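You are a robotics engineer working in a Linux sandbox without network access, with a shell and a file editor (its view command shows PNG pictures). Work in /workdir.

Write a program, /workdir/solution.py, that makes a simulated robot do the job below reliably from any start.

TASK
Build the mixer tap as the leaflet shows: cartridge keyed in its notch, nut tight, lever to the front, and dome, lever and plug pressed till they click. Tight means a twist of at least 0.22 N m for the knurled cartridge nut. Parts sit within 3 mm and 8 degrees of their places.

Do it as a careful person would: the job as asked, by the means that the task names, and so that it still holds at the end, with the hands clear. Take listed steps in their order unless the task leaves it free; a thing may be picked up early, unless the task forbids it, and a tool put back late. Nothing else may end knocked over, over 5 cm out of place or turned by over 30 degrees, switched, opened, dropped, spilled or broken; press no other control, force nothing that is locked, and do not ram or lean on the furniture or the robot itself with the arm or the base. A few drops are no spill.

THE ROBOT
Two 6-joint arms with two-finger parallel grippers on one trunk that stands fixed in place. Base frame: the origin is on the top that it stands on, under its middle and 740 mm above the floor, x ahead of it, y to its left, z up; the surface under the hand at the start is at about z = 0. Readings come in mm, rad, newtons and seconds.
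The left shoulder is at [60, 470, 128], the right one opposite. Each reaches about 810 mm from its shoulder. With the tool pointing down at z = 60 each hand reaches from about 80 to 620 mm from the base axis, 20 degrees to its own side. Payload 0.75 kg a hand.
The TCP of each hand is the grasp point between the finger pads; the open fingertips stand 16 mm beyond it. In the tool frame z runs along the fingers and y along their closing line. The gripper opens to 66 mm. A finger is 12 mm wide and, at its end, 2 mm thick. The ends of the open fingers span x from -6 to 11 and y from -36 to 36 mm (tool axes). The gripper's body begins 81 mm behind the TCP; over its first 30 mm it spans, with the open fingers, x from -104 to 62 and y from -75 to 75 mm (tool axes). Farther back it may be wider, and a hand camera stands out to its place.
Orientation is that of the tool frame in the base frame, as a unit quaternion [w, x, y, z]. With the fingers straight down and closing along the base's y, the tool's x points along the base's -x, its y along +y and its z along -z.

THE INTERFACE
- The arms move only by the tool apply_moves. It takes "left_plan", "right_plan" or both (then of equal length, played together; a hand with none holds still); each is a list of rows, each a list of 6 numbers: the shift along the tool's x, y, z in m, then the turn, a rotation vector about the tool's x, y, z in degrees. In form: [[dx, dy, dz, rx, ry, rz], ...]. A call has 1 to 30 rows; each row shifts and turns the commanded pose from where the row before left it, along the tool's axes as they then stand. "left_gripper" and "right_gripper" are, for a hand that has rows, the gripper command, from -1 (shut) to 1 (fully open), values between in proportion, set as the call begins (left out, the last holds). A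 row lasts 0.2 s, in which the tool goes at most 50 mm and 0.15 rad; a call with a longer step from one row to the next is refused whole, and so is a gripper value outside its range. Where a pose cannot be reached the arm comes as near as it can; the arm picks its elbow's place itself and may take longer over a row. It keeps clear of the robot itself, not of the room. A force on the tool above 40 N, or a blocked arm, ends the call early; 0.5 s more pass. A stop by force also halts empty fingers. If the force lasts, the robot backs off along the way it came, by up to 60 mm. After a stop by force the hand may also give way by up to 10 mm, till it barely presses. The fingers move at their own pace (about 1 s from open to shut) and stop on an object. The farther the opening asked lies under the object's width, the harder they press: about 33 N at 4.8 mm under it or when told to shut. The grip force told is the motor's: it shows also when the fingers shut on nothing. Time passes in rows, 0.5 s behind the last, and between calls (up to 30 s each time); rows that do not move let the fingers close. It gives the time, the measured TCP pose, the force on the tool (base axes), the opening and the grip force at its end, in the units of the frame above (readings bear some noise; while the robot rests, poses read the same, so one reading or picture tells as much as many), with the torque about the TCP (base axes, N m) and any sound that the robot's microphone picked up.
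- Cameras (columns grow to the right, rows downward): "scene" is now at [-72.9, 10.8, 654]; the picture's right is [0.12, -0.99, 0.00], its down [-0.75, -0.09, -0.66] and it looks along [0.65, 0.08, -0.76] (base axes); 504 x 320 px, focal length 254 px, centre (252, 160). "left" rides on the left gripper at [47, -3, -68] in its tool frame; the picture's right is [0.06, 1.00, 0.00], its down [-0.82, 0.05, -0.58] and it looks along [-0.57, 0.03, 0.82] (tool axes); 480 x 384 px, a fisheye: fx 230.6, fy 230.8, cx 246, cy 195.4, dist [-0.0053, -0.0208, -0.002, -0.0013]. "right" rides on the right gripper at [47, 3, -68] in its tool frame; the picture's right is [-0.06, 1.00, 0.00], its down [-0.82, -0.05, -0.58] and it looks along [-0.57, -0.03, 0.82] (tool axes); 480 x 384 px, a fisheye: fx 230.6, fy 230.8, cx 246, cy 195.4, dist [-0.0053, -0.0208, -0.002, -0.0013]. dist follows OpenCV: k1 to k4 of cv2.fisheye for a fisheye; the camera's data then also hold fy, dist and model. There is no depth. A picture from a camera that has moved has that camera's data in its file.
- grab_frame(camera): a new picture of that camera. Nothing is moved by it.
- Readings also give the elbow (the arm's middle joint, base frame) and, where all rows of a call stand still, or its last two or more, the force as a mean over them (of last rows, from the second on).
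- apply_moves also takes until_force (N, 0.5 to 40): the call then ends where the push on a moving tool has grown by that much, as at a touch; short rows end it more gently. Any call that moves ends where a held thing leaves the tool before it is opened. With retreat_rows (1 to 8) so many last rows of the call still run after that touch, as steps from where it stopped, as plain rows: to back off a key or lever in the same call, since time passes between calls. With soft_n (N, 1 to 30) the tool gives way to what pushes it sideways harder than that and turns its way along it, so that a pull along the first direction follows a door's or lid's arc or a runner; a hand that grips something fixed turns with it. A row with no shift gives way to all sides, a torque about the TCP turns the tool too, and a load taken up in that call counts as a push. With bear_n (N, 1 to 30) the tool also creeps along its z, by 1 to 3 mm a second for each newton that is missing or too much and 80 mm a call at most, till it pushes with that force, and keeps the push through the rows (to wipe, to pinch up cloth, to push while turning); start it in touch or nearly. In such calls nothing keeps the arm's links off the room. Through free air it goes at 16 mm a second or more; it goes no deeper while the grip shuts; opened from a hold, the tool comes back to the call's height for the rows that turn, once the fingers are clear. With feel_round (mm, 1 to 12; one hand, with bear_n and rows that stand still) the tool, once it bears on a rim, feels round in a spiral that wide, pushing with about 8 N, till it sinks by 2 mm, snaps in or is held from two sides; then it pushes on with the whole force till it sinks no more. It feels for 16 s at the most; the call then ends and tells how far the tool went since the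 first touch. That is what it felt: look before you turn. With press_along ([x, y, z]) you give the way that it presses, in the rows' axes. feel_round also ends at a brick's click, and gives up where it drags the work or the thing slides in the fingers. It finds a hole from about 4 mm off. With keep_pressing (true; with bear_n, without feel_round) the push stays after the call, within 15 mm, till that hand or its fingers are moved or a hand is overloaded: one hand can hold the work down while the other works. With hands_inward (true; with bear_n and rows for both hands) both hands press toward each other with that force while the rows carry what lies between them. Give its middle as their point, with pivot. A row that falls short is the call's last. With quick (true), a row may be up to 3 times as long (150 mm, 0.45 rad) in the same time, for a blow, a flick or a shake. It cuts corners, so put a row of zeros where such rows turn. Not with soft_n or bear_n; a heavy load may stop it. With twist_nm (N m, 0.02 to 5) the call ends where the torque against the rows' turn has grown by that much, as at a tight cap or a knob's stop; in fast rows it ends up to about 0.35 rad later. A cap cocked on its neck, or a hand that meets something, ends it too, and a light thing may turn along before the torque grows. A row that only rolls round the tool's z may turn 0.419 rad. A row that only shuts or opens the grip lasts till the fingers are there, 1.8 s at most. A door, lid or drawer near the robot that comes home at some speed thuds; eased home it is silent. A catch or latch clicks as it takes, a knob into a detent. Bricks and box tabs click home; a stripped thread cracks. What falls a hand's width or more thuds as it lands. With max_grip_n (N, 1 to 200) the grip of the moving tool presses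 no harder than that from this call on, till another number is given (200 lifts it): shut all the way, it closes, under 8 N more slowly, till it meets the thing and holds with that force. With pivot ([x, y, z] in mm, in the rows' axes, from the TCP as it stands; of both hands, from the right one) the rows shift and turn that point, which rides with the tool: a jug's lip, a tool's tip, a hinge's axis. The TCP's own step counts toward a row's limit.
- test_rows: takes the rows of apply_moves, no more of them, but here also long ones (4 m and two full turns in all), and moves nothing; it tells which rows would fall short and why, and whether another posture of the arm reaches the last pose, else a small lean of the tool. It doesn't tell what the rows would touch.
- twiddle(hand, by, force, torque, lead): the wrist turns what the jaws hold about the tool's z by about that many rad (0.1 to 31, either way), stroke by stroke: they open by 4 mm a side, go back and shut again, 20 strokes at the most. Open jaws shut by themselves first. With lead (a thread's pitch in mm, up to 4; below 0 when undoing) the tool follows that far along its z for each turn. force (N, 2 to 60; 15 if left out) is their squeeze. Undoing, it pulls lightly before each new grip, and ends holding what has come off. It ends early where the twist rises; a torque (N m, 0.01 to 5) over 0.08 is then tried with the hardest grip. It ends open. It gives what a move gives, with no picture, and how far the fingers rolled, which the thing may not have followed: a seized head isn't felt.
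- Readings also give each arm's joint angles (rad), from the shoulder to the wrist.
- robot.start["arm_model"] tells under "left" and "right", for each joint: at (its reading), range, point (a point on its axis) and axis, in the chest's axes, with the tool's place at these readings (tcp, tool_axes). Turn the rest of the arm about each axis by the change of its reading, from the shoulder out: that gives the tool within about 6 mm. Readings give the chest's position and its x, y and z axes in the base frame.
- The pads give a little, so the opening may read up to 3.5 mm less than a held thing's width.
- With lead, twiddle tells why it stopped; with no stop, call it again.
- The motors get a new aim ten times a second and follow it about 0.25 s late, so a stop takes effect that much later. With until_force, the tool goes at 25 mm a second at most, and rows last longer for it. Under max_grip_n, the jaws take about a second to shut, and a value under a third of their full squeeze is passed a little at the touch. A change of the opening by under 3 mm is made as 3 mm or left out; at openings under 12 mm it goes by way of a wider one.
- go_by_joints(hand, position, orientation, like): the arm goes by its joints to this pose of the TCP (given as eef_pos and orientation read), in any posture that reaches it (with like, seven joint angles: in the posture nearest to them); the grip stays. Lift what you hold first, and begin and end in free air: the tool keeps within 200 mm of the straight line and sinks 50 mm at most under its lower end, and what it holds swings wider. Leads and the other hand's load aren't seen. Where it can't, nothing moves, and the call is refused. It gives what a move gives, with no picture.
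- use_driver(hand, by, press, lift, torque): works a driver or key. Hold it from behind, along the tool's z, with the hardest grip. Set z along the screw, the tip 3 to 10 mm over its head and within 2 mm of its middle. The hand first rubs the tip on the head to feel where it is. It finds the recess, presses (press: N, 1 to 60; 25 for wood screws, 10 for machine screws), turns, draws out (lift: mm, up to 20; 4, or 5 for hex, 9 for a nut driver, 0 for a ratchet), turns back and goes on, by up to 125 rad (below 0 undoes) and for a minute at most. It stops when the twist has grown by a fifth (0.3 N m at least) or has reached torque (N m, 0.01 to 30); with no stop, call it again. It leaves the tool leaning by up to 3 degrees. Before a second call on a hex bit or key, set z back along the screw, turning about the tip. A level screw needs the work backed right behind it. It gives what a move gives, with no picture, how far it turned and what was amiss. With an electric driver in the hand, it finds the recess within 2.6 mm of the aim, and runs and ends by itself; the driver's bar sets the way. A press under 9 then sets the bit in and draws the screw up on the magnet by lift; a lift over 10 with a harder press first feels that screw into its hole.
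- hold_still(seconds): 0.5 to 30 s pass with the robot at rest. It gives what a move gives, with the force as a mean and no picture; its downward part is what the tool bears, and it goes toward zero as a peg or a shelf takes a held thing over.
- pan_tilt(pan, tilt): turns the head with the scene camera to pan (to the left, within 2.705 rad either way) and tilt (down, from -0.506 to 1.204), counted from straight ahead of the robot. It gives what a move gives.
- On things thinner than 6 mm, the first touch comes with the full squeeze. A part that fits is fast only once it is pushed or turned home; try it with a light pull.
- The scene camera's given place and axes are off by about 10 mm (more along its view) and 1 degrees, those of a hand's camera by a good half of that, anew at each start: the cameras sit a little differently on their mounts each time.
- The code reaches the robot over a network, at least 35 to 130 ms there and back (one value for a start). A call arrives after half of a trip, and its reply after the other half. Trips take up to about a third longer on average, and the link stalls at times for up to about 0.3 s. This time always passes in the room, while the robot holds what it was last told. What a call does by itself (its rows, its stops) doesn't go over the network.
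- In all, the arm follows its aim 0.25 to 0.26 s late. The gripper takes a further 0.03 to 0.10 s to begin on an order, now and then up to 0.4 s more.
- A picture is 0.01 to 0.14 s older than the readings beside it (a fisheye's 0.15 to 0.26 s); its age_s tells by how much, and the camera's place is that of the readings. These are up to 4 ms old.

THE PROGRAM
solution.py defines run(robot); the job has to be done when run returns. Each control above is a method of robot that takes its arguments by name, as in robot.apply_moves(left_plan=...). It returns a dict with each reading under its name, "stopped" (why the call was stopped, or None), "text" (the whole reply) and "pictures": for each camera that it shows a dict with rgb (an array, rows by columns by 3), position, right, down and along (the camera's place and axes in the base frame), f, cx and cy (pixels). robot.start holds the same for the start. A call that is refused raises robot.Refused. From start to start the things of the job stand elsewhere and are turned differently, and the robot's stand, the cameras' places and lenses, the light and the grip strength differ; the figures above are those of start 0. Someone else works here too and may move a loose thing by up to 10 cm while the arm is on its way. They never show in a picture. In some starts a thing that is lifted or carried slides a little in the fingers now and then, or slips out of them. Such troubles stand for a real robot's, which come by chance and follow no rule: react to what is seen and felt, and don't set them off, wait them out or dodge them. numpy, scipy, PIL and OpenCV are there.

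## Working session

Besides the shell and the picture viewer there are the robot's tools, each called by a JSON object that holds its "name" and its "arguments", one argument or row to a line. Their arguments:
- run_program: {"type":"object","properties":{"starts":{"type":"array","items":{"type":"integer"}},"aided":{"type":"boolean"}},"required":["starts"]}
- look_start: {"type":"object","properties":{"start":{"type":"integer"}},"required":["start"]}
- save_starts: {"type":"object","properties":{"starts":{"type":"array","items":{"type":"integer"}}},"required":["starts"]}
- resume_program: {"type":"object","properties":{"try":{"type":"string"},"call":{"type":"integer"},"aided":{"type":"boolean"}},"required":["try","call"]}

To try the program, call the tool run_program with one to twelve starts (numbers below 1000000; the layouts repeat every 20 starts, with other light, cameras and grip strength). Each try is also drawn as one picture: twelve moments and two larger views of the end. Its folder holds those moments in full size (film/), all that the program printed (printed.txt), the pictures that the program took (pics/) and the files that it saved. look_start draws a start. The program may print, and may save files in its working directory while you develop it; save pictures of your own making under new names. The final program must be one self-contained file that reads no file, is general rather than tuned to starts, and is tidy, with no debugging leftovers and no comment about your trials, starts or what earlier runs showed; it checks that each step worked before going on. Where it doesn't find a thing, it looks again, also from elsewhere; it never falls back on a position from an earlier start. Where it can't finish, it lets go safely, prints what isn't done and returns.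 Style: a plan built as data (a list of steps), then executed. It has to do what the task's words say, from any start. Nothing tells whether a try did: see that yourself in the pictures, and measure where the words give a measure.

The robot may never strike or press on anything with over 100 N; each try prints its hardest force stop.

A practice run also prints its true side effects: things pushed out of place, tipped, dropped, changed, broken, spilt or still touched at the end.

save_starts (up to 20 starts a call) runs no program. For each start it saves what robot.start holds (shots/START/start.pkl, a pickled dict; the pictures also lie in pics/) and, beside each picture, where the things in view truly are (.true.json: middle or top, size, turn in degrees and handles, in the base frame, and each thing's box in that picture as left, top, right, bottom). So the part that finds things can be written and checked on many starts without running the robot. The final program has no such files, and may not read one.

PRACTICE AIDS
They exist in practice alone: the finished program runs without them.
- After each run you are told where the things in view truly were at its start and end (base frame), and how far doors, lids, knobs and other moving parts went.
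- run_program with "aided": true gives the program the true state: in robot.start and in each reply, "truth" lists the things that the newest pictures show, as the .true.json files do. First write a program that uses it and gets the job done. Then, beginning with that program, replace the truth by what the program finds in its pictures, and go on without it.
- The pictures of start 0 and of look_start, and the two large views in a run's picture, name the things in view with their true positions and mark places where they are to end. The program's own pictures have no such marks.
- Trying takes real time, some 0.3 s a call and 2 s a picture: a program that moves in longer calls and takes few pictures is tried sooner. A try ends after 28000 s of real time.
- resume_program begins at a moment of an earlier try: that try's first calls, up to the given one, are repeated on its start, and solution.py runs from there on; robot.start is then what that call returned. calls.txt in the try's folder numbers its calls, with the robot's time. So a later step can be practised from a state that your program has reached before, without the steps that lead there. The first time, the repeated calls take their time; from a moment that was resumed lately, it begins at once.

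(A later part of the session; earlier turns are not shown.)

```bash
cd /workdir; cat src/c_arm.py src/d_parts.py
```

```text
# ------------------------------------------------------------------ the arms

JOINTS = [0, 1, 3, 4, 5, 6]
OPEN = 66.0
LEAST_ELBOW = 0.62
# How far (rad) a joint trails its command: by friction, and for each metre of the hand's
# lever about it by friction under load and by sag.
FRICTION = np.array([2.4, 6.3, 5.8, 2.8, 3.8, 2.8]) / 1000
LOAD_FRICTION = np.array([0.0, 26, 0, 0, 0, 0]) / 1000
SAG = np.array([0.0, 44, 21, 42, 25, 0]) / 1000
MOST_DRIFT = np.array([5.0, 5, 9, 1.5, 1.5, 1.5])
STIFFNESS = np.array([150.0, 190, 370, 55, 140, 20])  # N m per rad
# Outline of a finger as its camera sees it, in the tool frame with the hand shut.
FINGER = np.array([[-20.0, 5.2, -36.1], [-1.3, -0.1, 14.9], [8.55, 0.35, 16.1], [15.5, 18.05, -21.1]])
FINGER_ROOT = np.array([[25.0, 20, -30], [30, 45, -35], [30, 120, -40], [20, 120, -100],
                        [-45, 60, -110], [-38, 9, -85]])
# Scatter of the errors of an arm: joint zeros, its stand, the camera's mount, and the rest.
ARM_ERRORS = np.r_[1.5, 1.5, 1.5, 3, 3, 3, 15, 15, 2, [0.8] * 3, [0.3] * 3, [0.35] * 3, [0.12] * 3]


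def finger_points(points, width):
    return [(points + [0, width / 2, 0]) * [1, side, 1] for side in (1, -1)]


def finger_outline(width):
    """The edges of both fingers in the tool frame."""
    edges = []
    for corners in finger_points(FINGER, width):
        for a, b, count in zip(corners, corners[1:], (24, 5, 20)):
            across = np.cross(b - a, [47, 0, -68] - a) * -np.sign(corners[0, 1])
            edges.append(line(a, b, unit(across), LIGHTER, count))
    return np.vstack(edges)


class Arm:
    """One arm: kinematics, calibration against the board, and friction-aware moves."""

    def __init__(self, robot, side):
        self.robot, self.side = robot, side
        model, chest = robot.start["arm_model"][side], np.array(robot.start["chest position"])
        self.rest = np.array(model["at"])[JOINTS]
        self.limits = np.array(model["range"])[JOINTS] + [0.08, -0.08]
        self.limits[2, 0] = LEAST_ELBOW
        self.pivots = np.array(model["point"])[JOINTS] + chest
        self.axes = unit(np.array(model["axis"])[JOINTS])
        left, _, right = np.linalg.svd(np.array(model["tool_axes"]).T)
        self.tool_at_rest = pose(model["tcp"] + chest, left @ right)
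        self.from_base = np.eye(4)
        self.errors, self.spread = np.zeros(len(ARM_ERRORS)), np.diag(ARM_ERRORS ** 2)
        self.snaps, self.load, self.lost = 0, None, False
        self.read(robot.start)
        self.mount = inverse(self.chain(self.joints)[0]) @ View(robot.start["pictures"][side]).camera
        self.command = self.joints.copy()
        self.drift, self.drive, self.last_look = np.zeros(6), np.zeros(6), None

    # -- kinematics

    def chain(self, joints):
        """The tool's pose in the base frame by the motors, and its Jacobian (mm, degrees)."""
        T, pivots, axes = np.eye(4), [], []
        for pivot, axis, angle in zip(self.pivots, self.axes, joints - self.rest):
            pivots.append(carry(T, pivot))
            axes.append(T[:3, :3] @ axis)
            turn = rotation(axis * np.degrees(angle))
            T = T @ pose(pivot - turn @ pivot, turn)
        T, axes = T @ self.tool_at_rest, np.array(axes)
        return T, np.vstack([np.cross(axes, T[:3, 3] - pivots).T, np.degrees(axes).T])

    def tool(self, joints=None, errors=None):
        """Where the tool truly is."""
        joints = self.joints if joints is None else joints
        errors = self.errors if errors is None else errors
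        T = self.from_base @ self.chain(joints + np.radians(errors[:6]))[0]
        return nudged(T, errors[15:] + np.r_[errors[6:9], 0, 0, 0])

    def camera(self, errors=None):
        errors = self.errors if errors is None else errors
        return self.tool(errors=errors) @ nudged(self.mount, errors[9:15])

    def solve(self, target, roll=None):
        """Joint readings that bring the tool to target, or None. The elbow is up; the
        wrist's roll is the one nearest to roll."""
        shifted = nudged(target, -self.errors[15:] - np.r_[self.errors[6:9], 0, 0, 0])
        goal = inverse(self.from_base) @ shifted
        shoulder, elbow, wrist = self.pivots[[1, 2, 4]]
        centre = carry(goal, carry(inverse(self.tool_at_rest), wrist))
        upper, fore, distance = np.linalg.norm([elbow - shoulder, wrist - elbow, centre - shoulder], axis=1)
        if not abs(upper - fore) + 50 < distance < upper + fore - 2:
            return None

        def angle(axis, a, b):
            a, b = a - axis * (a @ axis), b - axis * (b @ axis)
            return np.arctan2(np.cross(a, b) @ axis, a @ b)

        def turn(joint, by):
            return rotation(self.axes[joint] * np.degrees(by))

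        bend = np.arccos((distance ** 2 - upper ** 2 - fore ** 2) / (2 * upper * fore))
        step = np.zeros(6)
        step[0] = angle(self.axes[0], wrist - shoulder, centre - shoulder)
        step[2] = bend - angle(self.axes[2], elbow - shoulder, wrist - elbow)
        folded = elbow - shoulder + turn(2, step[2]) @ (wrist - elbow)
        step[1] = angle(self.axes[1], folded, turn(0, -step[0]) @ (centre - shoulder))
        rest = (turn(0, step[0]) @ turn(1, step[1]) @ turn(2, step[2])).T @ goal[:3, :3] \
            @ self.tool_at_rest[:3, :3].T
        pointing = rest @ self.axes[5]
        step[3] = angle(self.axes[3], self.axes[5], pointing)
        step[4] = angle(self.axes[4], self.axes[5], turn(3, -step[3]) @ pointing)
        step[5] = angle(self.axes[5], self.axes[4], turn(4, -step[4]) @ turn(3, -step[3]) @ rest @ self.axes[4])
        joints = self.rest + step
        T, slope = self.chain(joints)
        joints += np.linalg.solve(slope, difference(goal, T)) - np.radians(self.errors[:6])
        joints[5] = np.radians(wrap(np.degrees(joints[5] - (roll or 0)))) + (roll or 0)
        inside = (joints > self.limits[:, 0]) & (joints < self.limits[:, 1])
        return joints if inside.all() and abs(joints[3]) < 1.5 and joints[4] > 0.3 else None

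    # -- readings

    def read(self, reply):
        """Take in a reply. The tool's place is read more finely than the joints are."""
        joints = np.array(reply[self.side + "_joint angles"])[JOINTS]
        T, slope = self.chain(joints)
        slope, miss = slope[:3], reply[self.side + "_eef_pos"] - T[:3, 3]
        self.joints = joints + np.linalg.solve(slope.T @ slope + 200 ** 2 * np.eye(6), slope.T @ miss)
        self.width = reply[self.side + "_width"]
        force = reply.get(self.side + "_mean force", reply[self.side + "_ft_force"])
        self.force = self.from_base[:3, :3] @ force
        self.listen(reply)
        self.reply = reply

    def listen(self, reply):
        self.snaps += any(line.startswith("heard") and "snap" in line for line in reply["text"].splitlines())

    # -- moving

    def play(self, commands, rests=0, **options):
        """Send the motors through a list of joint commands. Tells whether all were played."""
        rows, ends = [], []
        for goal in commands:
            start = ends[-1] if ends else self.command
            step = difference(self.chain(goal)[0], self.chain(start)[0])
            count = int(max(np.linalg.norm(step[:3]) / 32, np.linalg.norm(step[3:]) / 7,
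                            np.abs(goal - start).max() / 0.125)) + 1
            for joints in np.linspace(start, goal, count + 1)[1:]:
                before = self.chain(ends[-1] if ends else self.command)[0]
                row = inverse(before) @ self.chain(joints)[0]
                rows.append([*(row[:3, 3] / 1000), *rotation_vector(row[:3, :3])])
                ends.append(joints)
        rows += [[0.0] * 6] * rests
        ends += [ends[-1] if ends else self.command] * rests
        for first in range(0, len(rows), 30):
            batch = [[float(v) for v in row] for row in rows[first:first + 30]]
            self.read(self.robot.apply_moves(**{self.side + "_plan": batch}, **options))
            if self.reply["stopped"] or "measured one" in self.reply["text"]:
                self.command = self.joints.copy()
                if self.load is not None and "left the tool" in self.reply["text"]:
                    self.lost = True
                    raise Trouble(f"the {self.load.name} has slipped out of the hand")
                return False
            self.command = ends[first + len(batch) - 1]
        return True

    def command_for(self, joints, motion):
        """The command under which the arm, moving that way, comes to rest at joints."""
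        slope = self.chain(joints)[1]
        lever = slope[2] / 1000
        self.drive = np.clip(motion / 0.0012 + 0.7 * self.drive * (LOAD_FRICTION > 0), -1, 1)
        friction = self.drive * (FRICTION + LOAD_FRICTION * np.abs(lever))
        return joints + friction + SAG * lever + np.linalg.solve(slope, self.drift)

    def spare_shoulder(self, joints):
        """The shoulder is imprecise when it reverses: let the others make up for a small step."""
        step = joints[1] - self.joints[1]
        if abs(step) > 0.006 or step * self.drive[1] > 0:
            return joints
        slope = self.chain(joints)[1] * np.array([[1, 1, 1, 0.5, 0.5, 0.5]]).T
        others = np.linalg.lstsq(np.delete(slope, 1, 1), slope[:, 1] * step, rcond=None)[0]
        return joints + np.insert(others, 1, -step)

    def follow(self, path, free=True, **options):
        """Move through a list of joint readings. In free air, what is missed at the end
        corrects the next commands."""
        if len(path) == 1:
            path = [self.spare_shoulder(path[0])]
        goal, commands = self.chain(path[-1])[0], []
        self.drift *= 0.4 + 0.6 * np.exp(-np.linalg.norm(goal[:3, 3] - self.chain(self.joints)[0][:3, 3]) / 60)
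        for before, joints in zip([self.joints, *path], path):
            motion = joints - before
            if np.abs(motion).max() > (0.15 if commands else 0.03):
                commands.append(self.command_for(before + 0.2 * motion, motion))
            commands.append(self.command_for(joints, motion))
        if not self.play(commands, rests=1, **options):
            return False
        if free:
            miss = difference(goal, self.chain(self.joints)[0])
            self.drift = np.clip(self.drift + 0.7 * miss, -MOST_DRIFT, MOST_DRIFT)
        return True

    def line_to(self, target):
        """Joint readings along the straight way to target."""
        start, path = self.tool(), [self.joints]
        step = difference(target, start)
        count = int(max(np.linalg.norm(step[:3]) / 20, np.linalg.norm(step[3:]) / 6)) + 1
        for k in range(count):
            joints = self.solve(nudged(start, step * (k + 1) / count), path[-1][5])
            if joints is not None:
                path.append(joints)
        if joints is None:
            raise Trouble("a pose is out of reach")
        return path[1:]

    def go(self, target, within=None, **options):
        """Move straight to target; with within, correct till the tool is that near (mm)."""
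        for _ in range(5):
            if not self.follow(self.line_to(target), **options):
                return False
            miss = difference(target, self.tool())
            if within is None or np.linalg.norm(miss * [1, 1, 0.7, 0.7, 0.7, 0.3]) < within:
                break
        return True

    def push(self, target, force, point):
        """Head for target while pushing straight down through point with force (N)."""
        joints = self.line_to(target)[-1]
        T, slope = self.chain(joints)
        lever = self.from_base[:3, :3].T @ (point - target[:3, 3])
        sinking = -(slope[2] + np.cross(np.radians(slope[3:]).T, lever)[:, 2]) / 1000
        goal = self.command_for(joints, joints - self.joints) + force * sinking / STIFFNESS
        return self.play(np.linspace(self.command, goal, 3)[1:], rests=2)

    def anchor(self):
        """Rows are steps from the commanded pose, which a stop leaves unknown: set it anew."""
        self.drift, self.drive = np.zeros(6), np.zeros(6)
        self.command = self.command_for(self.joints, np.zeros(6))
        T = self.chain(self.command)[0]
        turn = np.radians(rotation_vector(T[:3, :3]))
        half = np.linalg.norm(turn) / 2
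        self.read(self.robot.go_by_joints(
            hand=self.side, position=T[:3, 3].tolist(), like=list(self.reply[self.side + "_joint angles"]),
            orientation=np.r_[np.cos(half), np.sin(half) * unit(turn)].tolist()))

    def set_grip(self, width, **options):
        self.play([], rests=1, **{self.side + "_gripper": float(np.clip(2 * width / OPEN - 1, -1, 1))}, **options)

    # -- seeing

    def snap(self):
        """A picture from the hand's camera with the fingers masked out."""
        reply = self.robot.grab_frame(camera=self.side)
        self.listen(reply)
        view = View(reply["pictures"][self.side])
        view.camera = self.camera()
        to_camera = inverse(nudged(self.mount, self.errors[9:15]))
        for corners in finger_points(np.vstack([FINGER, FINGER_ROOT]), self.width):
            border = np.linspace(corners, np.roll(corners, -1, 0), 12, axis=1).reshape(-1, 3)
            border = [view.pixels(carry(to_camera, border)).round().astype(np.int32)]
            cv2.fillPoly(view.clear, border, 0)
            cv2.polylines(view.clear, border, True, 0, 5)
        return view

    def find_mount(self, pictures):
        """Find the camera's true place on the hand from (picture, opening) pairs."""
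        spread, total = np.diag([5.0, 5, 5, 0.5, 0.5, 0.5]) ** 2, np.zeros(6)
        for number, (picture, width) in enumerate(pictures):
            view, fingers = View(picture), finger_outline(width)

            def outline_at(step):
                return placed(inverse(nudged(self.mount, total + step)), fingers)

            start = np.zeros(6)
            if number == 0:
                shifts = grid(*[span(16, 1.6)] * 3)
                points = outline_at(start)[:, :3] - (shifts @ self.mount[:3, :3])[:, None]
                places, normals = view.pixels(points), view.project(outline_at(start))[1]
                dark = cv2.GaussianBlur((view.rgb.mean(2) < 75).astype(np.float32), (0, 0), 2)
                contrast = pick(dark, places - 3 * normals) - pick(dark, places + 3 * normals)
                start[:3] = shifts[contrast.mean(1).argmax()]
            fit = fit_edges([(view, view.clear, outline_at)], spread, (6, 4, 3, 2, 2), start, noise=0.4)
            if fit.share < 0.5:
                raise Trouble(f"the {self.side} camera does not see its fingers")
            total, spread = total + fit.values, fit.spread
        self.mount = nudged(self.mount, total)

    def register(self, view, outline, solids):
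        """Fit the camera's pose to an outline of known things and learn the arm's errors."""
        here = self.tool()
        if self.last_look is not None:
            keep = np.exp(-np.linalg.norm(difference(here, self.last_look) * [1, 1, 1, 3, 3, 2]) / 150)
            fade = np.r_[np.ones(15), np.full(6, keep)]
            self.errors = self.errors * fade
            self.spread = self.spread * np.outer(fade, fade) + np.diag((1 - fade ** 2 * 0.97 ** (fade < 1)) * ARM_ERRORS ** 2)
        expected = view.camera = self.camera()
        _, slope = slopes(lambda step: difference(self.camera(self.errors + step), expected), len(self.errors))
        spread = slope @ self.spread @ slope.T

        def outline_at(step):
            return placed(inverse(nudged(expected, step)), outline)

        start = np.zeros(6)
        if self.last_look is None:
            turns = np.pad(grid(*[span(10, 1.7)] * 3), ((0, 0), (3, 0)))
            support = view.rate(np.array([outline_at(turn)[::2] for turn in turns]), 4, view.clear)
            fits = [fit_edges([(view, view.clear, outline_at)], spread, (16, 12, 8, 6, 4, 3, 2), turns[k])
                    for k in np.argsort(-support)[:12]]
            start = max(fits, key=lambda fit: fit.hits).values
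            view.camera = nudged(expected, start)
        doubt = np.sqrt(np.trace(spread[:3, :3]) + 12 * np.trace(spread[3:, 3:]))
        reaches = (8, 6, 4, 3, 2, 2) if doubt > 3 else (4, 3, 2, 2)
        fit = fit_edges([(view, view.without(solids), outline_at)], spread, reaches, start, noise=1.5)
        if fit.share < 0.35 or fit.hits < (60 if self.last_look is None else 12):
            view.camera = expected
            return False
        gain = self.spread @ slope.T @ np.linalg.inv(spread)
        self.errors = self.errors + gain @ fit.values
        self.spread = self.spread - gain @ (spread - fit.spread) @ gain.T
        self.last_look, view.camera = here, self.camera()
        view.fit_info = fit  #dev
        return True


# ------------------------------------------------------------------ the board and the parts

BOARD_TOP, PLATE_TOP, BODY_TOP, BODY_RADIUS = 12.0, 24.0, 124.0, 21.0


def ground_at(points, margin=1):
    """The height of the plate, the board or the table under points."""
    x, y, _ = points.T
    return np.select([np.maximum(abs(x) - 55, abs(y) - 65) < margin, np.maximum(abs(x - 55) - 130, abs(y) - 290) < margin],
                     [PLATE_TOP, BOARD_TOP], 0)


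def headroom(points, margin=1):
    return (points[:, 2] - ground_at(points, margin)).min()


def board_outline(eye):
    """Edges of the board, the body's base plate and its white stripe, as seen from eye."""
    edges = []
    for x, way in ((-74.1, -1), (184.0, 1)):
        z = 0 if way * (eye[0] - x) > 0 else BOARD_TOP
        edges.append(line([x, -286, z], [x, 286, z], [way, 0, 0], COOLER, 70))
    for way in (1, -1):
        z = 0 if way * eye[1] > 290 else BOARD_TOP
        edges.append(line([-72, way * 289.2, z], [182, way * 289.2, z], [0, way, 0], COOLER, 30))
        z = BOARD_TOP if way * eye[1] > 65 else PLATE_TOP
        edges.append(line([-22, way * 64.2, z], [22, way * 64.2, z], [0, way, 0], WARMER, 12))
        edges.append(line([-53.5, way * 50.2, PLATE_TOP], [-49, way * 50.2, PLATE_TOP], [0, way, 0], DARKER, 3))
    z = BOARD_TOP if eye[0] > 55 else PLATE_TOP
    edges.append(line([54.7, -33, z], [54.7, 33, z], [1, 0, 0], WARMER, 16))
    edges.append(line([-48.45, -48, PLATE_TOP], [-48.45, 48, PLATE_TOP], [1, 0, 0], DARKER, 24))
    if eye[0] < -55:
        edges.append(line([-54.2, -48, PLATE_TOP], [-54.2, 48, PLATE_TOP], [-1, 0, 0], DARKER, 24))
    return np.vstack(edges)


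def find_board(view):
    """The board frame's pose in the base frame, from the scene camera, or None."""
    to_camera = inverse(view.camera)
    outline = board_outline(np.array([-300.0, 0, 600]))
    best = []
    for yaw in span(30, 3):
        turned = placed(to_camera @ upright(0, 0, 0, yaw), outline[::3])
        shifts = grid(np.arange(130.0, 480, 10), span(250, 10), [0])
        support = view.rate(turned + np.pad(shifts @ to_camera[:3, :3].T, ((0, 0), (0, 9)))[:, None], 2, view.clear)
        best.append((support.max(), upright(*shifts[support.argmax()], yaw)))
    fits = []
    for _, guess in sorted(best, key=BY_SCORE, reverse=True)[:3]:
        fit = fit_edges([(view, view.clear, lambda step: placed(to_camera @ nudged(guess, step), outline))],
                        np.diag([20.0, 20, 15, 1, 1, 5]) ** 2, (6, 4, 3, 2))
        fits.append((fit.share, nudged(guess, fit.values)))
    share, board = max(fits, key=BY_SCORE)
    if share < 0.45:
        return None
    eye = view.camera[:3, 3]
    return upright(*(eye + (board[:3, 3] - eye) * eye[2] / (eye[2] - board[2, 3])), yaw_of(board))
```

```bash
cd /workdir; cat src/e_kinds.py
```

```text
# A part's frame has its origin under the middle of its hub, z up, and x towards its key,
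# tube or handle. A bar runs between two (x, z) points; width and height are halves.
Bar = namedtuple("Bar", "start end width height square")


class Shape:
    """A part's form: a profile of (radius, height) corners, listed anticlockwise and turned
    about z, and bars in the plane y = 0. change tells how colour changes at its contour;
    the profile's sides whose numbers are in tinted have the colour tint; droop is how far it
    tips towards its front when it stands on the ground."""

    def __init__(self, profile, change, tint, tinted, bars=(), droop=0):
        self.profile, self.change, self.tint, self.bars = np.array(profile, float), change, tint, bars
        self.radius, self.height = self.profile.max(0)
        self.middle, self.pace = UP * self.height / 2, max(self.radius, self.height / 2, 15) / 6
        self.flips = [np.eye(4), pose(2 * self.middle, (180, 0, 0))][:1 + (len(profile) == 4)]
        self.round = all(bar.end[0] < 1.5 * self.radius for bar in bars)
        self.down = rotation((0, -droop, 0)) @ -UP
        self.safe_tilt = 0.55 * np.degrees(np.arctan2(self.profile[1, 0], 0.55 * self.height))
        self.filled = np.zeros((440, 200), np.uint8)
        cv2.fillPoly(self.filled, [np.round(4 * self.profile + [0, 20]).astype(np.int32)], 1)
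        self.filled = cv2.erode(self.filled, np.ones((3, 3)))
        following = np.roll(self.profile, -1, 0)
        normals = unit((following - self.profile) @ [[0, -1], [1, 0]])
        self.rims, self.faces, self.walls = [], [], []
        for side, (corner, end) in enumerate(zip(self.profile, following)):
            before, after = normals[side - 1], normals[side]
            around = heading(np.arange(0.0, 360, 10 if corner[0] > 15 else 15))
            if corner[0] > 0 and before @ after < 0.97:
                self.rims += [[r * out + z * UP for r, z in (corner, before, after)] for out in around]
            if side in tinted:
                self.faces += [[r * out + z * UP for r, z in ((corner + end) / 2, after)] for out in around[::2]]
            if after[0] > 0.99 and end[1] - corner[1] > 4:
                self.walls.append(((corner[0] + end[0]) / 2, corner[1] + 1, end[1] - 1))
        self.rims, self.faces = np.array(self.rims), np.array(self.faces)
        corners = cv2.convexHull(np.float32([*profile, (0, 0), (0, self.height)]))[:, 0]
        self.hulls = [np.vstack([radius * heading(np.arange(0.0, 360, 15)) + z * UP for radius, z in corners if radius])]
        for bar in bars:
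            a, b, axes = self.bar_frame(bar)
            section = heading(np.arange(0.0, 360, 45))[:, :2] @ axes * 1.1
            ends = np.linspace(a, b, int(abs(b[0] - a[0]) / 16) + 2)
            self.hulls += [np.vstack([first + section, second + section]) for first, second in zip(ends, ends[1:])]

    @staticmethod
    def bar_frame(bar):
        a, b = (np.array([x, 0.0, z]) for x, z in (bar.start, bar.end))
        return a, b, np.array([[0, bar.width, 0], bar.height * unit(np.cross(b - a, [0, 1, 0]))])

    def bar_gap(self, points):
        """How far points stay from the bars."""
        gap = np.inf
        for bar in self.bars:
            a, b, _ = self.bar_frame(bar)
            along = np.clip((points - a) @ (b - a) / ((b - a) @ (b - a)), 0, 1)
            gap = min(gap, np.linalg.norm(points - a - np.outer(along, b - a), axis=1).min() - bar.width)
        return gap

    def in_sight(self, points, eye, bars=True):
        """Which points the part does not hide from eye."""
        rays = points[:, None] + unit(eye - points)[:, None] * np.r_[1.5:30:1.5, 30:170:4][:, None]
        rows = np.clip(4 * rays[..., 2] + 20.5, 0, 439).astype(int)
        inside = self.filled[rows, np.minimum(4 * np.hypot(rays[..., 0], rays[..., 1]) + 0.5, 199).astype(int)] > 0
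        for bar in self.bars if bars else ():
            a, b, axes = self.bar_frame(bar)
            local = (rays - a) @ np.linalg.inv(np.vstack([b - a, axes]))
            inside |= (np.abs(local[..., 0] - 0.5) < 0.5) & ((local[..., 1:] ** 2).sum(-1) < 0.85)
        return ~inside.any(1)

    def outline(self, eye, bars=True):
        points, before, after = self.rims.transpose(1, 0, 2)
        facing = np.array([(normal * unit(eye - points)).sum(1) > 0.05 for normal in (before, after)])
        outer = (facing[0] != facing[1]) & (((before + after) * points)[:, :2].sum(1) > 0)
        edges = [np.hstack([points, unit(np.cross(UP, points)), unit(before + after),
                            np.outer(outer, self.change)])[facing.any(0)]]
        edges += [sides(radius, low, high, self.change, int(high - low) // 5 + 1, eye) for radius, low, high in self.walls]
        for bar in self.bars if bars else ():
            a, b, axes = self.bar_frame(bar)
            across = unit(np.cross(b - a, eye - a))
            reach = (np.sign if bar.square else unit)(axes @ across) @ axes
            edges += [line(a + way * reach, b + way * reach, way * across, CHANGED, int(np.linalg.norm(b - a) / 6) + 3)
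                      for way in (1, -1)]
        edges = np.vstack(edges)
        return edges[self.in_sight(edges[:, :3], eye, bars)]

    def surface(self, eye, up):
        """Points on the tinted faces that eye sees well. Chrome counts where it mirrors the ceiling."""
        points, normals = self.faces.transpose(1, 0, 2)
        towards = unit(eye - points)
        facing = (normals * towards).sum(1)
        true_colour = (2 * facing * (normals @ up) - towards @ up > 0.2) | (self.tint is not CHROME)
        return points[(facing > 0.3) & true_colour & self.in_sight(points, eye)]


# Bounds of brightness, redness and greenness, as logarithms against the board's wood.
BLACK = [(-4, -0.25), (-0.7, 0.05), (-0.15, 0.15)]
WHITE = [(-0.15, 2), (-0.6, -0.08), (-0.1, 0.1)]
CHROME = [(-0.9, 2), (-0.6, -0.1), (-0.1, 0.1)]
BLUE = [(-3, 1), (-4, -0.45), (-0.5, 0.7)]
BRASS = [(-2, 1), (-0.1, 4), (0.06, 1.5)]
RED = [(-2, 1), (0.1, 4), (-1.5, -0.12)]
SHAPES = {
    "body": Shape([(0, 0), (21, 0), (20.8, 99.8), (17.9, 99.6), (17.9, 68), (0, 68)], CHANGED, BRASS, (1,)),
    "black ring": Shape([(22.25, 0), (28.5, 0), (28.5, 12), (22.25, 12)], LIGHTER, BLACK, (0, 1, 2)),
    "white ring": Shape([(21.9, 0), (28.4, 0), (28.4, 6), (21.9, 6)], BESIDE_WHITE, WHITE, (0, 2)),
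    "spout": Shape([(21.9, 0), (28.6, 0), (28.6, 50), (21.9, 50)], CHANGED, CHROME, (0, 1, 2),
                   [Bar((30, 24.1), (146, 68.5), 10.2, 10.2, False), Bar((158.4, 53), (158.4, 85), 11.7, 11.7, False)], 20),
    "cartridge": Shape([(0, 0.3), (17, 0.3), (17, 40), (12, 40), (12, 55), (4.9, 55), (4.9, 69), (0, 69)],
                       CHANGED, BLUE, (1, 2), [Bar((18.7, 17), (18.7, 38.5), 3.3, 2.1, True)]),
    "nut": Shape([(21.5, 0), (24.45, 0), (24.7, 18.9), (12.5, 19.2), (12.5, 16), (21.5, 16)], COOLER, BRASS, (1, 2, 4)),
    "dome": Shape([(26, 0), (28.8, 0), (29.05, 36), (26, 42), (13.3, 46.1), (13.3, 40), (26, 38)], CHANGED, CHROME, (1, 3)),
    "lever": Shape([(6, 0), (20.8, 0), (20.7, 23.9), (7.4, 23.2), (7.4, 17.7), (0, 17.7), (0, 14), (6, 14)],
                   CHANGED, CHROME, (0, 1, 2), [Bar((22, 18.1), (95, 32.7), 6.8, 3.7, True)]),
    "plug": Shape([(0, 0), (5.8, 0), (6.2, 6.7), (8.85, 6.7), (8.85, 12.5), (7, 14.6), (0, 14.6)],
                  -REDDER, RED, (0, 1, 3, 5)),
}


class Part:
    """A part of the tap and what is known of its pose."""

    def __init__(self, name, where, fitted=False):
        self.name, self.shape, self.pose, self.fitted = name, SHAPES[name], where, fitted
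        self.in_hand = None

    def hulls(self, where=None):
        return [carry(self.pose if where is None else where, hull) for hull in self.shape.hulls]

    def middle(self):
        return carry(self.pose, self.shape.middle)

    def solids(self):
        """Upright cylinders that hold the part."""
        middles = [(hull.min(0) + hull.max(0))[:2] / 2 for hull in self.hulls()]
        return np.array([[*middle, 0, 0, np.linalg.norm(hull[:, :2] - middle, axis=1).max(), hull[:, 2].min(), hull[:, 2].max()]
                         for middle, hull in zip(middles, self.hulls())])


# ------------------------------------------------------------------ finding parts

# A sight is a view, the mask of its pixels to use, and the parts that may stand in the way.
Sight = namedtuple("Sight", "view clear hiders")
Find = namedtuple("Find", "merit pose share hits")
JITTERS = np.random.default_rng(0).normal(size=(120, 6))


def eye_for(view, T):
    return carry(inverse(T), view.camera[:3, 3])


def unhidden(sight, T, samples):
    """The samples, given in the frame T, that no other part hides."""
    for part in sight.hiders:
        points = carry(inverse(part.pose) @ T, samples[:, :3])
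        samples = samples[part.shape.in_sight(points, eye_for(sight.view, part.pose))]
    return samples


def refit(sights, shape, guess, spread, reaches=(4, 3, 2, 2), start=None, bars=True):
    """Fit a part's outline to pictures, near a guess. Gives its pose and the fit."""
    first = guess if start is None else nudged(guess, start)

    def prepared(sight):
        outline = unhidden(sight, first, shape.outline(eye_for(sight.view, first), bars))
        to_camera = inverse(sight.view.camera)
        return sight.view, sight.clear, lambda step: placed(to_camera @ nudged(guess, step), outline)

    fit = fit_edges([prepared(sight) for sight in sights], spread, reaches, start)
    return nudged(guess, fit.values), fit


def tint_share(sights, shape, poses):
    """For each of some neighbouring poses: the share of the part's faces that has its colour."""
    middle, right, seen = poses[len(poses) // 2], np.full(len(poses), 1.0), 2.0
    for sight in sights:
        faces = unhidden(sight, middle, shape.surface(eye_for(sight.view, middle), middle[2, :3]))
        places = sight.view.seen(carry(poses, faces))
        in_sight = pick(sight.clear, places) > 0.99
        tinted = sight.view.tinted(pick(sight.view.rgb, places), shape.tint) & in_sight
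        right, seen = right + tinted.sum(1), seen + in_sight.sum(1) + 0.1 * len(faces)
    return right / seen


def support(sights, shape, poses, blur=2, bars=True):
    """For each of some neighbouring poses: how well the pictures' edges bear it out."""
    middle, total = poses[len(poses) // 2], 0
    for sight in sights:
        outline = unhidden(sight, middle, shape.outline(eye_for(sight.view, middle), bars))
        total += sight.view.rate(placed(inverse(sight.view.camera) @ poses, outline[::len(outline) // 70 + 1]),
                                 blur, sight.clear)
    return total / len(sights)


def shifted(T, shifts):
    return T + np.pad(shifts[:, :, None], ((0, 0), (0, 1), (3, 0)))


def best_sights(sights, place, count):
    """The nearest sights that show the space around a place."""
    around = place + drum(25, 0, 25)[::3]
    worth = [pick(clear, view.seen(around)).mean() ** 2 / np.linalg.norm(view.camera[:3, 3] - place)
             for view, clear, _ in sights]
    return [sights[k] for k in np.argsort(worth)[::-1][:count] if worth[k] > 0.0008]


def judge(sights, shape, guess, spread, reaches=(4, 3, 2)):
    """Fit a part from a guess, and rate the outcome by the edges that it explains."""
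    where, fit = refit(sights, shape, guess, spread, reaches)
    where, fit = refit(sights, shape, guess, spread, (3, 2), fit.values)
    return Find(fit.hits / (fit.hits / max(fit.share, 0.01) + 3), where, fit.share, fit.hits)


def track(sights, shape, guess, others, spread):
    """Find a part at its expected pose, or at one of some other poses close by."""
    best = judge(sights, shape, guess, spread, (7, 5, 3, 2))
    merits = support(sights, shape, others, 3)
    for _ in range(3):
        other = others[merits.argmax()]
        merits[np.abs(carry(others - other, shape.hulls[0][::6])).max((1, 2)) < 3] = -1
        find = judge(sights, shape, other, spread, (6, 4, 3, 2))
        best = find if find.merit > 1.08 * best.merit else best
    return best


def sweep(sights, shape, start, poses, slack, bars=False):
    """For each of many poses near start: how well edges within slack (mm) run along its outline."""
    total, weights = np.zeros(len(poses)), 1.0
    for sight in sights:
        view, eye = sight.view, eye_for(sight.view, start)
        outline = unhidden(sight, start, shape.outline(eye, bars))
        outline, to_camera = outline[::len(outline) // 50 + 1], inverse(view.camera)
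        x, y = view.project(placed(to_camera @ start, outline))[1].T
        places = view.pixels(carry(to_camera @ poses, outline[:, :3]).astype(np.float32))
        grain, in_sight = pick(view.grain(slack * view.focal[0] / np.linalg.norm(eye)), places), pick(sight.clear, places)
        total += ((grain[..., 0] * (x * x - y * y) + grain[..., 1] * 2 * x * y) * in_sight).sum(1)
        weights += in_sight.sum(1) + 0.2 * len(outline)
    return total / weights


def climb(sights, shape, guess, tilt):
    """A better guess close by, after its merit."""
    def moved(step):
        return pose(shape.middle + shape.pace * step[:3], step[3:] * [tilt, tilt, 0])

    for scale in (0.6, 0.45, 0.3):
        poses = guess @ np.array([moved(step) for step in scale * JITTERS]) @ pose(-shape.middle)
        merits = sweep(sights, shape, guess, poses, 0.8 * scale * shape.pace)
        guess = guess @ moved(scale * JITTERS[np.argsort(-merits)[:5]].mean(0)) @ pose(-shape.middle)
    return merits.max() * (1 + tint_share(sights, shape, guess[None])[0]), guess


def find_bar(sights, shape, guess):
    """The guess, turned to where the pictures show the part's tube or handle."""
    turns, options = np.array([upright(0, 0, 0, yaw) for yaw in span(6, 1.5)]), []
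    for start in (guess @ upright(0, 0, 0, yaw) for yaw in range(0, 360, 12)):
        merits = sweep(sights, shape, start, start @ turns, 2, bars=True)
        options.append((merits.max() - (headroom(carry(start, shape.hulls[-1])) < -35), start @ turns[merits.argmax()]))
    return max(options, key=BY_SCORE)[1]


def find_key(sights, shape, guess):
    """The guess, turned to where the pictures show the cartridge's white key."""
    turns = np.array([upright(0, 0, 0, yaw) for yaw in range(0, 360, 3)])
    keys, contrast = carry(turns, grid([18.5, 20], [-2, 0, 2], [24, 31, 38])), 0
    for view, clear, _ in sights:
        places = view.seen(carry(guess, keys))
        in_sight = shape.in_sight(keys.reshape(-1, 3), eye_for(view, guess), bars=False).reshape(len(turns), -1)
        white = (pick(view.rgb, places) / view.white * [1.25, 1.15, 1]).min(-1)
        beside = np.maximum(np.roll(white, 7, 0), np.roll(white, -7, 0))
        contrast += (np.clip(white - beside, -0.1, 0.4) * in_sight * pick(clear, places)).sum(1)
    return guess @ turns[np.argmax(sum(np.roll(contrast, by) for by in (-1, 0, 1)))]


def settle(sights, shape, guess, tilt):
    """Fit a part from a guess of its hub, and rate it by its edges, its colour and the ground."""
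    spread, guesses = np.diag([3, 3, 3, 0.6 * tilt, 0.6 * tilt, 5]) ** 2, [guess]
    if shape.bars:
        guess = refit(sights, shape, guess, spread, (5, 4, 3, 2), bars=False)[0]
        guesses = [(find_key if shape.round else find_bar)(sights, shape, guess @ flip) for flip in shape.flips]
    find = max((judge(sights, shape, guess, spread, (5, 4, 3, 2)) for guess in guesses), key=BY_SCORE)
    afloat = np.interp(headroom(carry(find.pose, shape.hulls[0]), -3), [-10, -2], [0.3, 1])
    return find._replace(merit=find.merit * afloat * min(0.5 + tint_share(sights, shape, find.pose[None])[0], 1))


def search(sights, shape, starts, shifts, tilt, count):
    """Up to count parts of this shape, the likeliest first. Each lies at some shift from one
    of the start poses, and within about tilt degrees of it."""
    def near(where, number):
        return best_sights(sights, carry(where, shape.middle), number)

    guesses, finds, hub = [], [], [[0, 0, 0], [0, 0, shape.height], [0, 0, 2 * shape.radius]]
    for start in starts:
        close, poses = near(start, 3), shifted(start, shifts)
        ground = ground_at(carry(start, shape.middle) + shifts, -shape.pace)
        sunk = carry(start, shape.hulls[0])[:, 2].min() + shifts[:, 2] < ground - 1.5 * shape.pace
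        merits = sweep(close, shape, start, poses, 0.5 * shape.pace) - sunk
        top = np.argsort(-merits)[:12]
        merits = merits[top] * (1 + tint_share(close, shape, poses[top]))
        guesses.append((merits.max(), poses[top[merits.argmax()]]))
    guesses = [climb(near(guess, 4), shape, guess, tilt) for _, guess in sorted(guesses, key=BY_SCORE)[-8 * count:]]
    for _, guess in sorted(guesses, key=BY_SCORE, reverse=True):
        if len(finds) < count and all(np.abs(carry(find.pose - guess, hub)).max() > shape.pace for find in finds):
            finds += [settle(close, shape, guess, tilt) for close in [near(guess, 5)] if close]
    return sorted(finds, key=BY_SCORE, reverse=True)


def search_upright(sights, shape, tiles):
    return search(sights, shape, [pose(tile) for tile in tiles], grid(span(32, 4), span(32, 4), [0]), 3, 5)


def search_tumbled(sights, shape, middle, count):
    """Parts of this shape, turned any way, whose hub's middle lies near a place."""
    turns = [rotation(tilt * axis) for tilt in np.arange(0, 181 / len(shape.flips), 15)
             for axis in heading(np.linspace(0, 360, 1 + int(23.5 * np.sin(np.radians(tilt))), endpoint=False))]
    return search(sights, shape, [pose(middle, turn) @ pose(-shape.middle) for turn in turns],
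                  shape.pace * grid(span(3, 1), span(3, 1), span(4, 1)), 12, count)


def detail_at(sights, shape, places):
    """How much detail in a part's colour the pictures show around each of many places."""
    total, weights = 0.2 * np.log(0.01), 0.2
    for view, clear, _ in sights:
        edges = np.linalg.norm(cv2.morphologyEx(view.rgb, cv2.MORPH_GRADIENT, np.ones((3, 3))), axis=-1)
        tinted = cv2.morphologyEx(np.uint8(view.tinted(view.rgb, shape.tint)), cv2.MORPH_OPEN, np.ones((2, 2)))
        detail = cv2.GaussianBlur(np.clip(edges / 30 - 0.5, 0, 1), (0, 0), 2) * cv2.dilate(tinted, np.ones((3, 3)))
        detail, in_sight = (pick(cv2.GaussianBlur(image, (0, 0), 0.6 * shape.radius), view.seen(places))
                            for image in (detail * clear, clear))
        weight = in_sight ** 2 * (200 / np.linalg.norm(places - view.camera[:3, 3], axis=1)) ** 3
        total, weights = total + weight * np.log(0.01 + detail / (in_sight + 0.1)), weights + weight
    return np.exp(total / weights)
```

```bash
cd /workdir; cat src/head.txt src/a_geom.py; cat dev/exp_inject.py dev/harness.py dev/ed.py
```

```text
"""Builds the mixer tap on its board with two soft arms and their hand cameras.

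The board is found in the scene picture. Every picture of a hand's camera is fitted to the
board's edges, which tells where that hand truly is; parts are found by fitting their
outlines. PLAN lists the parts in the leaflet's order. Each is taken, lined up with the tap's
axis, lowered, made fast and looked at again; after a mishap the board is surveyed anew.
"""
from collections import namedtuple
from contextlib import suppress
from itertools import product
from operator import itemgetter

import cv2
import numpy as np

UP = np.array([0.0, 0.0, 1.0])
BY_SCORE = itemgetter(0)


class Trouble(Exception):
    """A step did not work out as planned."""


class Stuck(Trouble):
    """A part is on the tap but does not go home."""


# ------------------------------------------------------------------ geometry
# Poses are 4 x 4 matrices in mm. Unless said otherwise they are given in the board
# frame: origin on the table under the tap body, x to the back, y to the left, z up.

def unit(v):
    return v / (np.linalg.norm(v, axis=-1, keepdims=True) + 1e-12)


def wrap(degrees):
    return (degrees + 180) % 360 - 180


def rotation(degrees):
    return cv2.Rodrigues(np.radians(np.asarray(degrees, float)))[0]


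def rotation_vector(R):
    skew = np.array([R[2, 1] - R[1, 2], R[0, 2] - R[2, 0], R[1, 0] - R[0, 1]]) / 2
    sine, cosine = np.linalg.norm(skew), (np.trace(R) - 1) / 2
    if cosine < -0.99:
        return np.degrees(cv2.Rodrigues(np.ascontiguousarray(R))[0].ravel())
    return unit(skew) * np.degrees(np.arctan2(sine, cosine))


def pose(place=(0, 0, 0), turn=(0, 0, 0)):
    T = np.eye(4)
    T[:3, :3] = turn if np.ndim(turn) == 2 else rotation(turn)
    T[:3, 3] = place
    return T


def upright(x, y, z, yaw=0.0):
    return pose((x, y, z), (0, 0, yaw))


def hand_pose(place, yaw, lean):
    """Fingers down and leaning towards yaw, the way that the hand's camera looks."""
    return pose(place, rotation((0, 0, yaw)) @ rotation((0, -lean, 0)) @ np.diag([-1.0, 1, -1]))


def inverse(T):
    return pose(-T[:3, :3].T @ T[:3, 3], T[:3, :3].T)


def carry(T, points):
    """Points moved by a pose, or by each of an array of poses."""
    shift = T[:3, 3] if T.ndim == 2 else T[:, None, :3, 3]
    return np.asarray(points, float) @ np.swapaxes(T[..., :3, :3], -1, -2) + shift


def nudged(T, step):
    """T shifted by step[:3] (mm) and turned about its own origin by step[3:] (degrees)."""
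    return pose(T[:3, 3] + step[:3], rotation(step[3:]) @ T[:3, :3])


def raised(T, height):
    return pose(T[:3, 3] + UP * height, T[:3, :3])


def drawn_back(tool, distance):
    """The tool moved upwards as far as it can without a shift along its closing line."""
    return pose(tool[:3, 3] + distance * unit(UP - tool[:3, 1] * tool[2, 1]), tool[:3, :3])


def angle_between(a, b):
    return np.degrees(np.arccos(np.clip(a @ b, -1, 1)))


def turned_towards(a, b, degrees):
    """The rotation that turns the direction a that far towards b."""
    return rotation(unit(np.cross(a, b) + [1e-9, 0, 0]) * degrees)


def difference(A, B):
    """The step that nudges B into A."""
    return np.r_[A[:3, 3] - B[:3, 3], rotation_vector(A[:3, :3] @ B[:3, :3].T)]


def yaw_of(T):
    return np.degrees(np.arctan2(T[1, 0], T[0, 0]))


def tilt_of(T):
    return angle_between(T[:3, 2], UP)


def heading(degrees):
    a = np.radians(degrees)
    return np.stack([np.cos(a), np.sin(a), 0 * a], -1)


def grid(*axes):
    return np.stack(np.meshgrid(*axes, indexing="ij"), -1).reshape(-1, len(axes))


def span(half, step):
    return np.arange(-(half // step), half // step + 1) * step


def slopes(function, size):
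    """Value and Jacobian at zero of a function of a vector."""
    value = function(np.zeros(size))
    return value, np.stack([function(1e-3 * e) - value for e in np.eye(size)], -1) / 1e-3
"""Practice only: lets parts fall on the way to the tap, to exercise the recovery."""
import core
from core import *
from harness import *
P=1.0; ONLY=None; SEED=0
class Clumsy(Job):
    def put_on(self,step,part,arm,hold,end):
        n=sum(p.fitted for p in self.parts)
        done=self.__dict__.setdefault('dropped',set())
        rng=np.random.default_rng([int(abs(self.arms[0].rest[0])*1e4),n,SEED])
        if n in done or rng.random()>P or (ONLY and step.name not in ONLY): return core.Job0.put_on(self,step,part,arm,hold,end)
        done.add(n)
        self.take(step,part,arm,hold)
        a=arm.tool()@part.in_hand;b=upright(*self.axis(),self.top()+22,end)
        d=difference(b,a);mid=nudged(a,d*rng.uniform(0.1,0.95));mid[2,3]=b[2,3]
        while arm.solve(mid@inverse(part.in_hand)) is None: mid=nudged(mid,difference(b,mid)*.3)
        self.travel(arm,mid@inverse(part.in_hand))
        self.note('DROP',step.name,mid[:3,3])
        T=nudged(arm.tool(),np.r_[unit(d[:3]*[1,1,0])*15,0,0,0])
        arm.follow(arm.line_to(T),**{arm.side+'_gripper':1.0})
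        arm.lost=True;part.pose=arm.tool()@part.in_hand
        raise Trouble('dropped on purpose')
core.Job0=core.Job;core.Job=Clumsy;core.ATTEMPTS=4
run=core.run
import pickle, os, sys, time, numpy as np
np.set_printoptions(precision=2,suppress=True,linewidth=200)
NAMES={'black base ring':'black ring','white slide ring':'white ring','swivel spout':'spout','blue tap cartridge':'cartridge','knurled cartridge nut':'nut','chrome dome':'dome','tap lever':'lever','red lever plug':'plug'}
class Spy:
    """development only: counts and logs the calls"""
    def __init__(s,robot,n=0):
        s.__dict__.update(robot=robot,n=n,last=robot.start,truth=robot.start.get('truth'),f=open('log.txt','a'),k=0,picture=None,g=open('replies.txt','a'))
        s.y0=([t['centre'][1] for t in s.truth or [] if t['name']=='tap body']+[None])[0]
    def log(s,*a):
        print(f'[{s.n} {s.last.get("time_s",0):.0f}s]',*a,file=s.f,flush=True)
    def __getattr__(s,name):
        t=getattr(s.robot,name)
        if name in('start','Refused'): return t
        def call(**kw):
            s.n+=1
            r=t(**kw)
            if r.get('truth'): s.truth=r['truth']
            if name=='grab_frame': s.picture=r['pictures'][kw['camera']]
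            else:
                s.last=r
                print(f'#{s.n}',name,{k:(np.round(v,4).tolist() if 'plan' in k else v) for k,v in kw.items()},'\n',r['text'].split('truth')[0],file=s.g,flush=True)
                head=[l for l in r['text'].split('\n') if not l.startswith(('left','right','chest','head pan','time_s','truth','stops so far'))]
                if head or r['stopped']: s.log('   >>',name,{k:v for k,v in kw.items() if 'plan' not in k},r['stopped'],'|',' '.join(head)[:500])
            return r
        return call
    def keep(s,tag,view=None,**what):
        s.k+=1
        small=dict(camera=view.camera,clear=np.packbits(view.clear>0.5),white=view.white,registered=view.registered)
        pickle.dump(dict(tag=tag,pic=s.picture,truth=s.truth,n=s.n,small=small,y0=s.y0,**what),open(f'v{s.k:03d}.pkl','wb'))
        return s.k
    def true(s,name,T):
        from core import carry,yaw_of,wrap
        if not s.truth or s.y0 is None: return ''
        ts=[t for t in s.truth if NAMES.get(t['name'])==name]
        if not ts: return 'TRUE unseen'
        def miss(t): return carry(T,{'spout':(71,0,42.5),'lever':(37,0,19),'cartridge':(2,0,34.5)}.get(name,(0,0,t['size'][2]/2)))-np.array(t['centre'])+[275,s.y0,0]
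        t=min(ts,key=lambda t:np.linalg.norm(miss(t)))
        return f"| ERR {miss(t).round(1)} tilt {t['tilt']}"+(f" dyaw {wrap(yaw_of(T)-t['yaw']+(0 if name=='spout' else 90)):.0f}" if name in('spout','lever','cartridge') else '')
def save(job,name):
    r=job.robot;job.robot=None
    for a in job.arms:a.robot=None
    pickle.dump((job,r.n,r.y0),open(f'ck_{name}.pkl','wb'));job.robot=r
    for a in job.arms:a.robot=r
    r.log('CHECKPOINT',name,'call',r.n)
def restore(robot,path):
    job,n,y0=pickle.load(open(path,'rb'));job.robot=Spy(robot,n);job.robot.y0=y0
    for a in job.arms:
        a.robot=job.robot
        if a.side+'_eef_pos' in robot.start:
            d=np.linalg.norm(np.array(robot.start[a.side+'_eef_pos'])-a.reply[a.side+'_eef_pos'])
            if d>3 and a.reply['time_s']==max(b.reply['time_s'] for b in job.arms): raise SystemExit(f'replay differs by {d} mm')
    return job
def true_parts(truth):
    from core import upright,pose,rotation,carry
    y0=[t for t in truth if t['name']=='tap body'][0]['centre'][1];out=[]
    for t in truth:
        n={'black base ring':'black ring','white slide ring':'white ring','swivel spout':'spout','blue tap cartridge':'cartridge','knurled cartridge nut':'nut','chrome dome':'dome','tap lever':'lever','red lever plug':'plug'}.get(t['name'])
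        if not n: continue
        c=np.array(t['centre'])-[275,y0,0];yaw=t['yaw']-(90 if n in('cartridge','lever') else 0)
        off={'spout':(71,0,42.5),'lever':(37,0,19),'cartridge':(2,0,34.5)}.get(n,(0,0,t['size'][2]/2))
        T=pose(c,rotation((0,0,yaw))@rotation((0,t['tilt'] if n in('spout','lever') else 0,0)))@pose(-np.array(off))
        out.append((n,T))
    return out
def tell(robot,*names):
    y0=[t for t in robot.start['truth'] if t['name']=='tap body'] if robot.start.get('truth') else None
    for t in robot.truth or []:
        if any(n in t['name'] for n in names): robot.log('      TRUE',t['name'],t['centre'],t['yaw'],t['tilt'],t['foot_top_z'],{k:v for k,v in t.items() if k not in('name','centre','yaw','tilt','foot_top_z','size','box')})
E_='/workdir/src/e_kinds.py';F='/workdir/src/f_job.py';G='/workdir/src/g_build.py';C='/workdir/src/c_arm.py';B='/workdir/src/b_view.py';A='/workdir/src/a_geom.py';D='/workdir/src/d_parts.py'
def sub(path, old, new, count=1):
    s=open(path).read()
    assert old in s, (path, old)
    open(path,'w').write(s.replace(old,new,count))
def between(path, a, b, new):
    s=open(path).read()
    i=s.index(a); j=s.index(b,i)
    open(path,'w').write(s[:i]+new+s[j:])
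```

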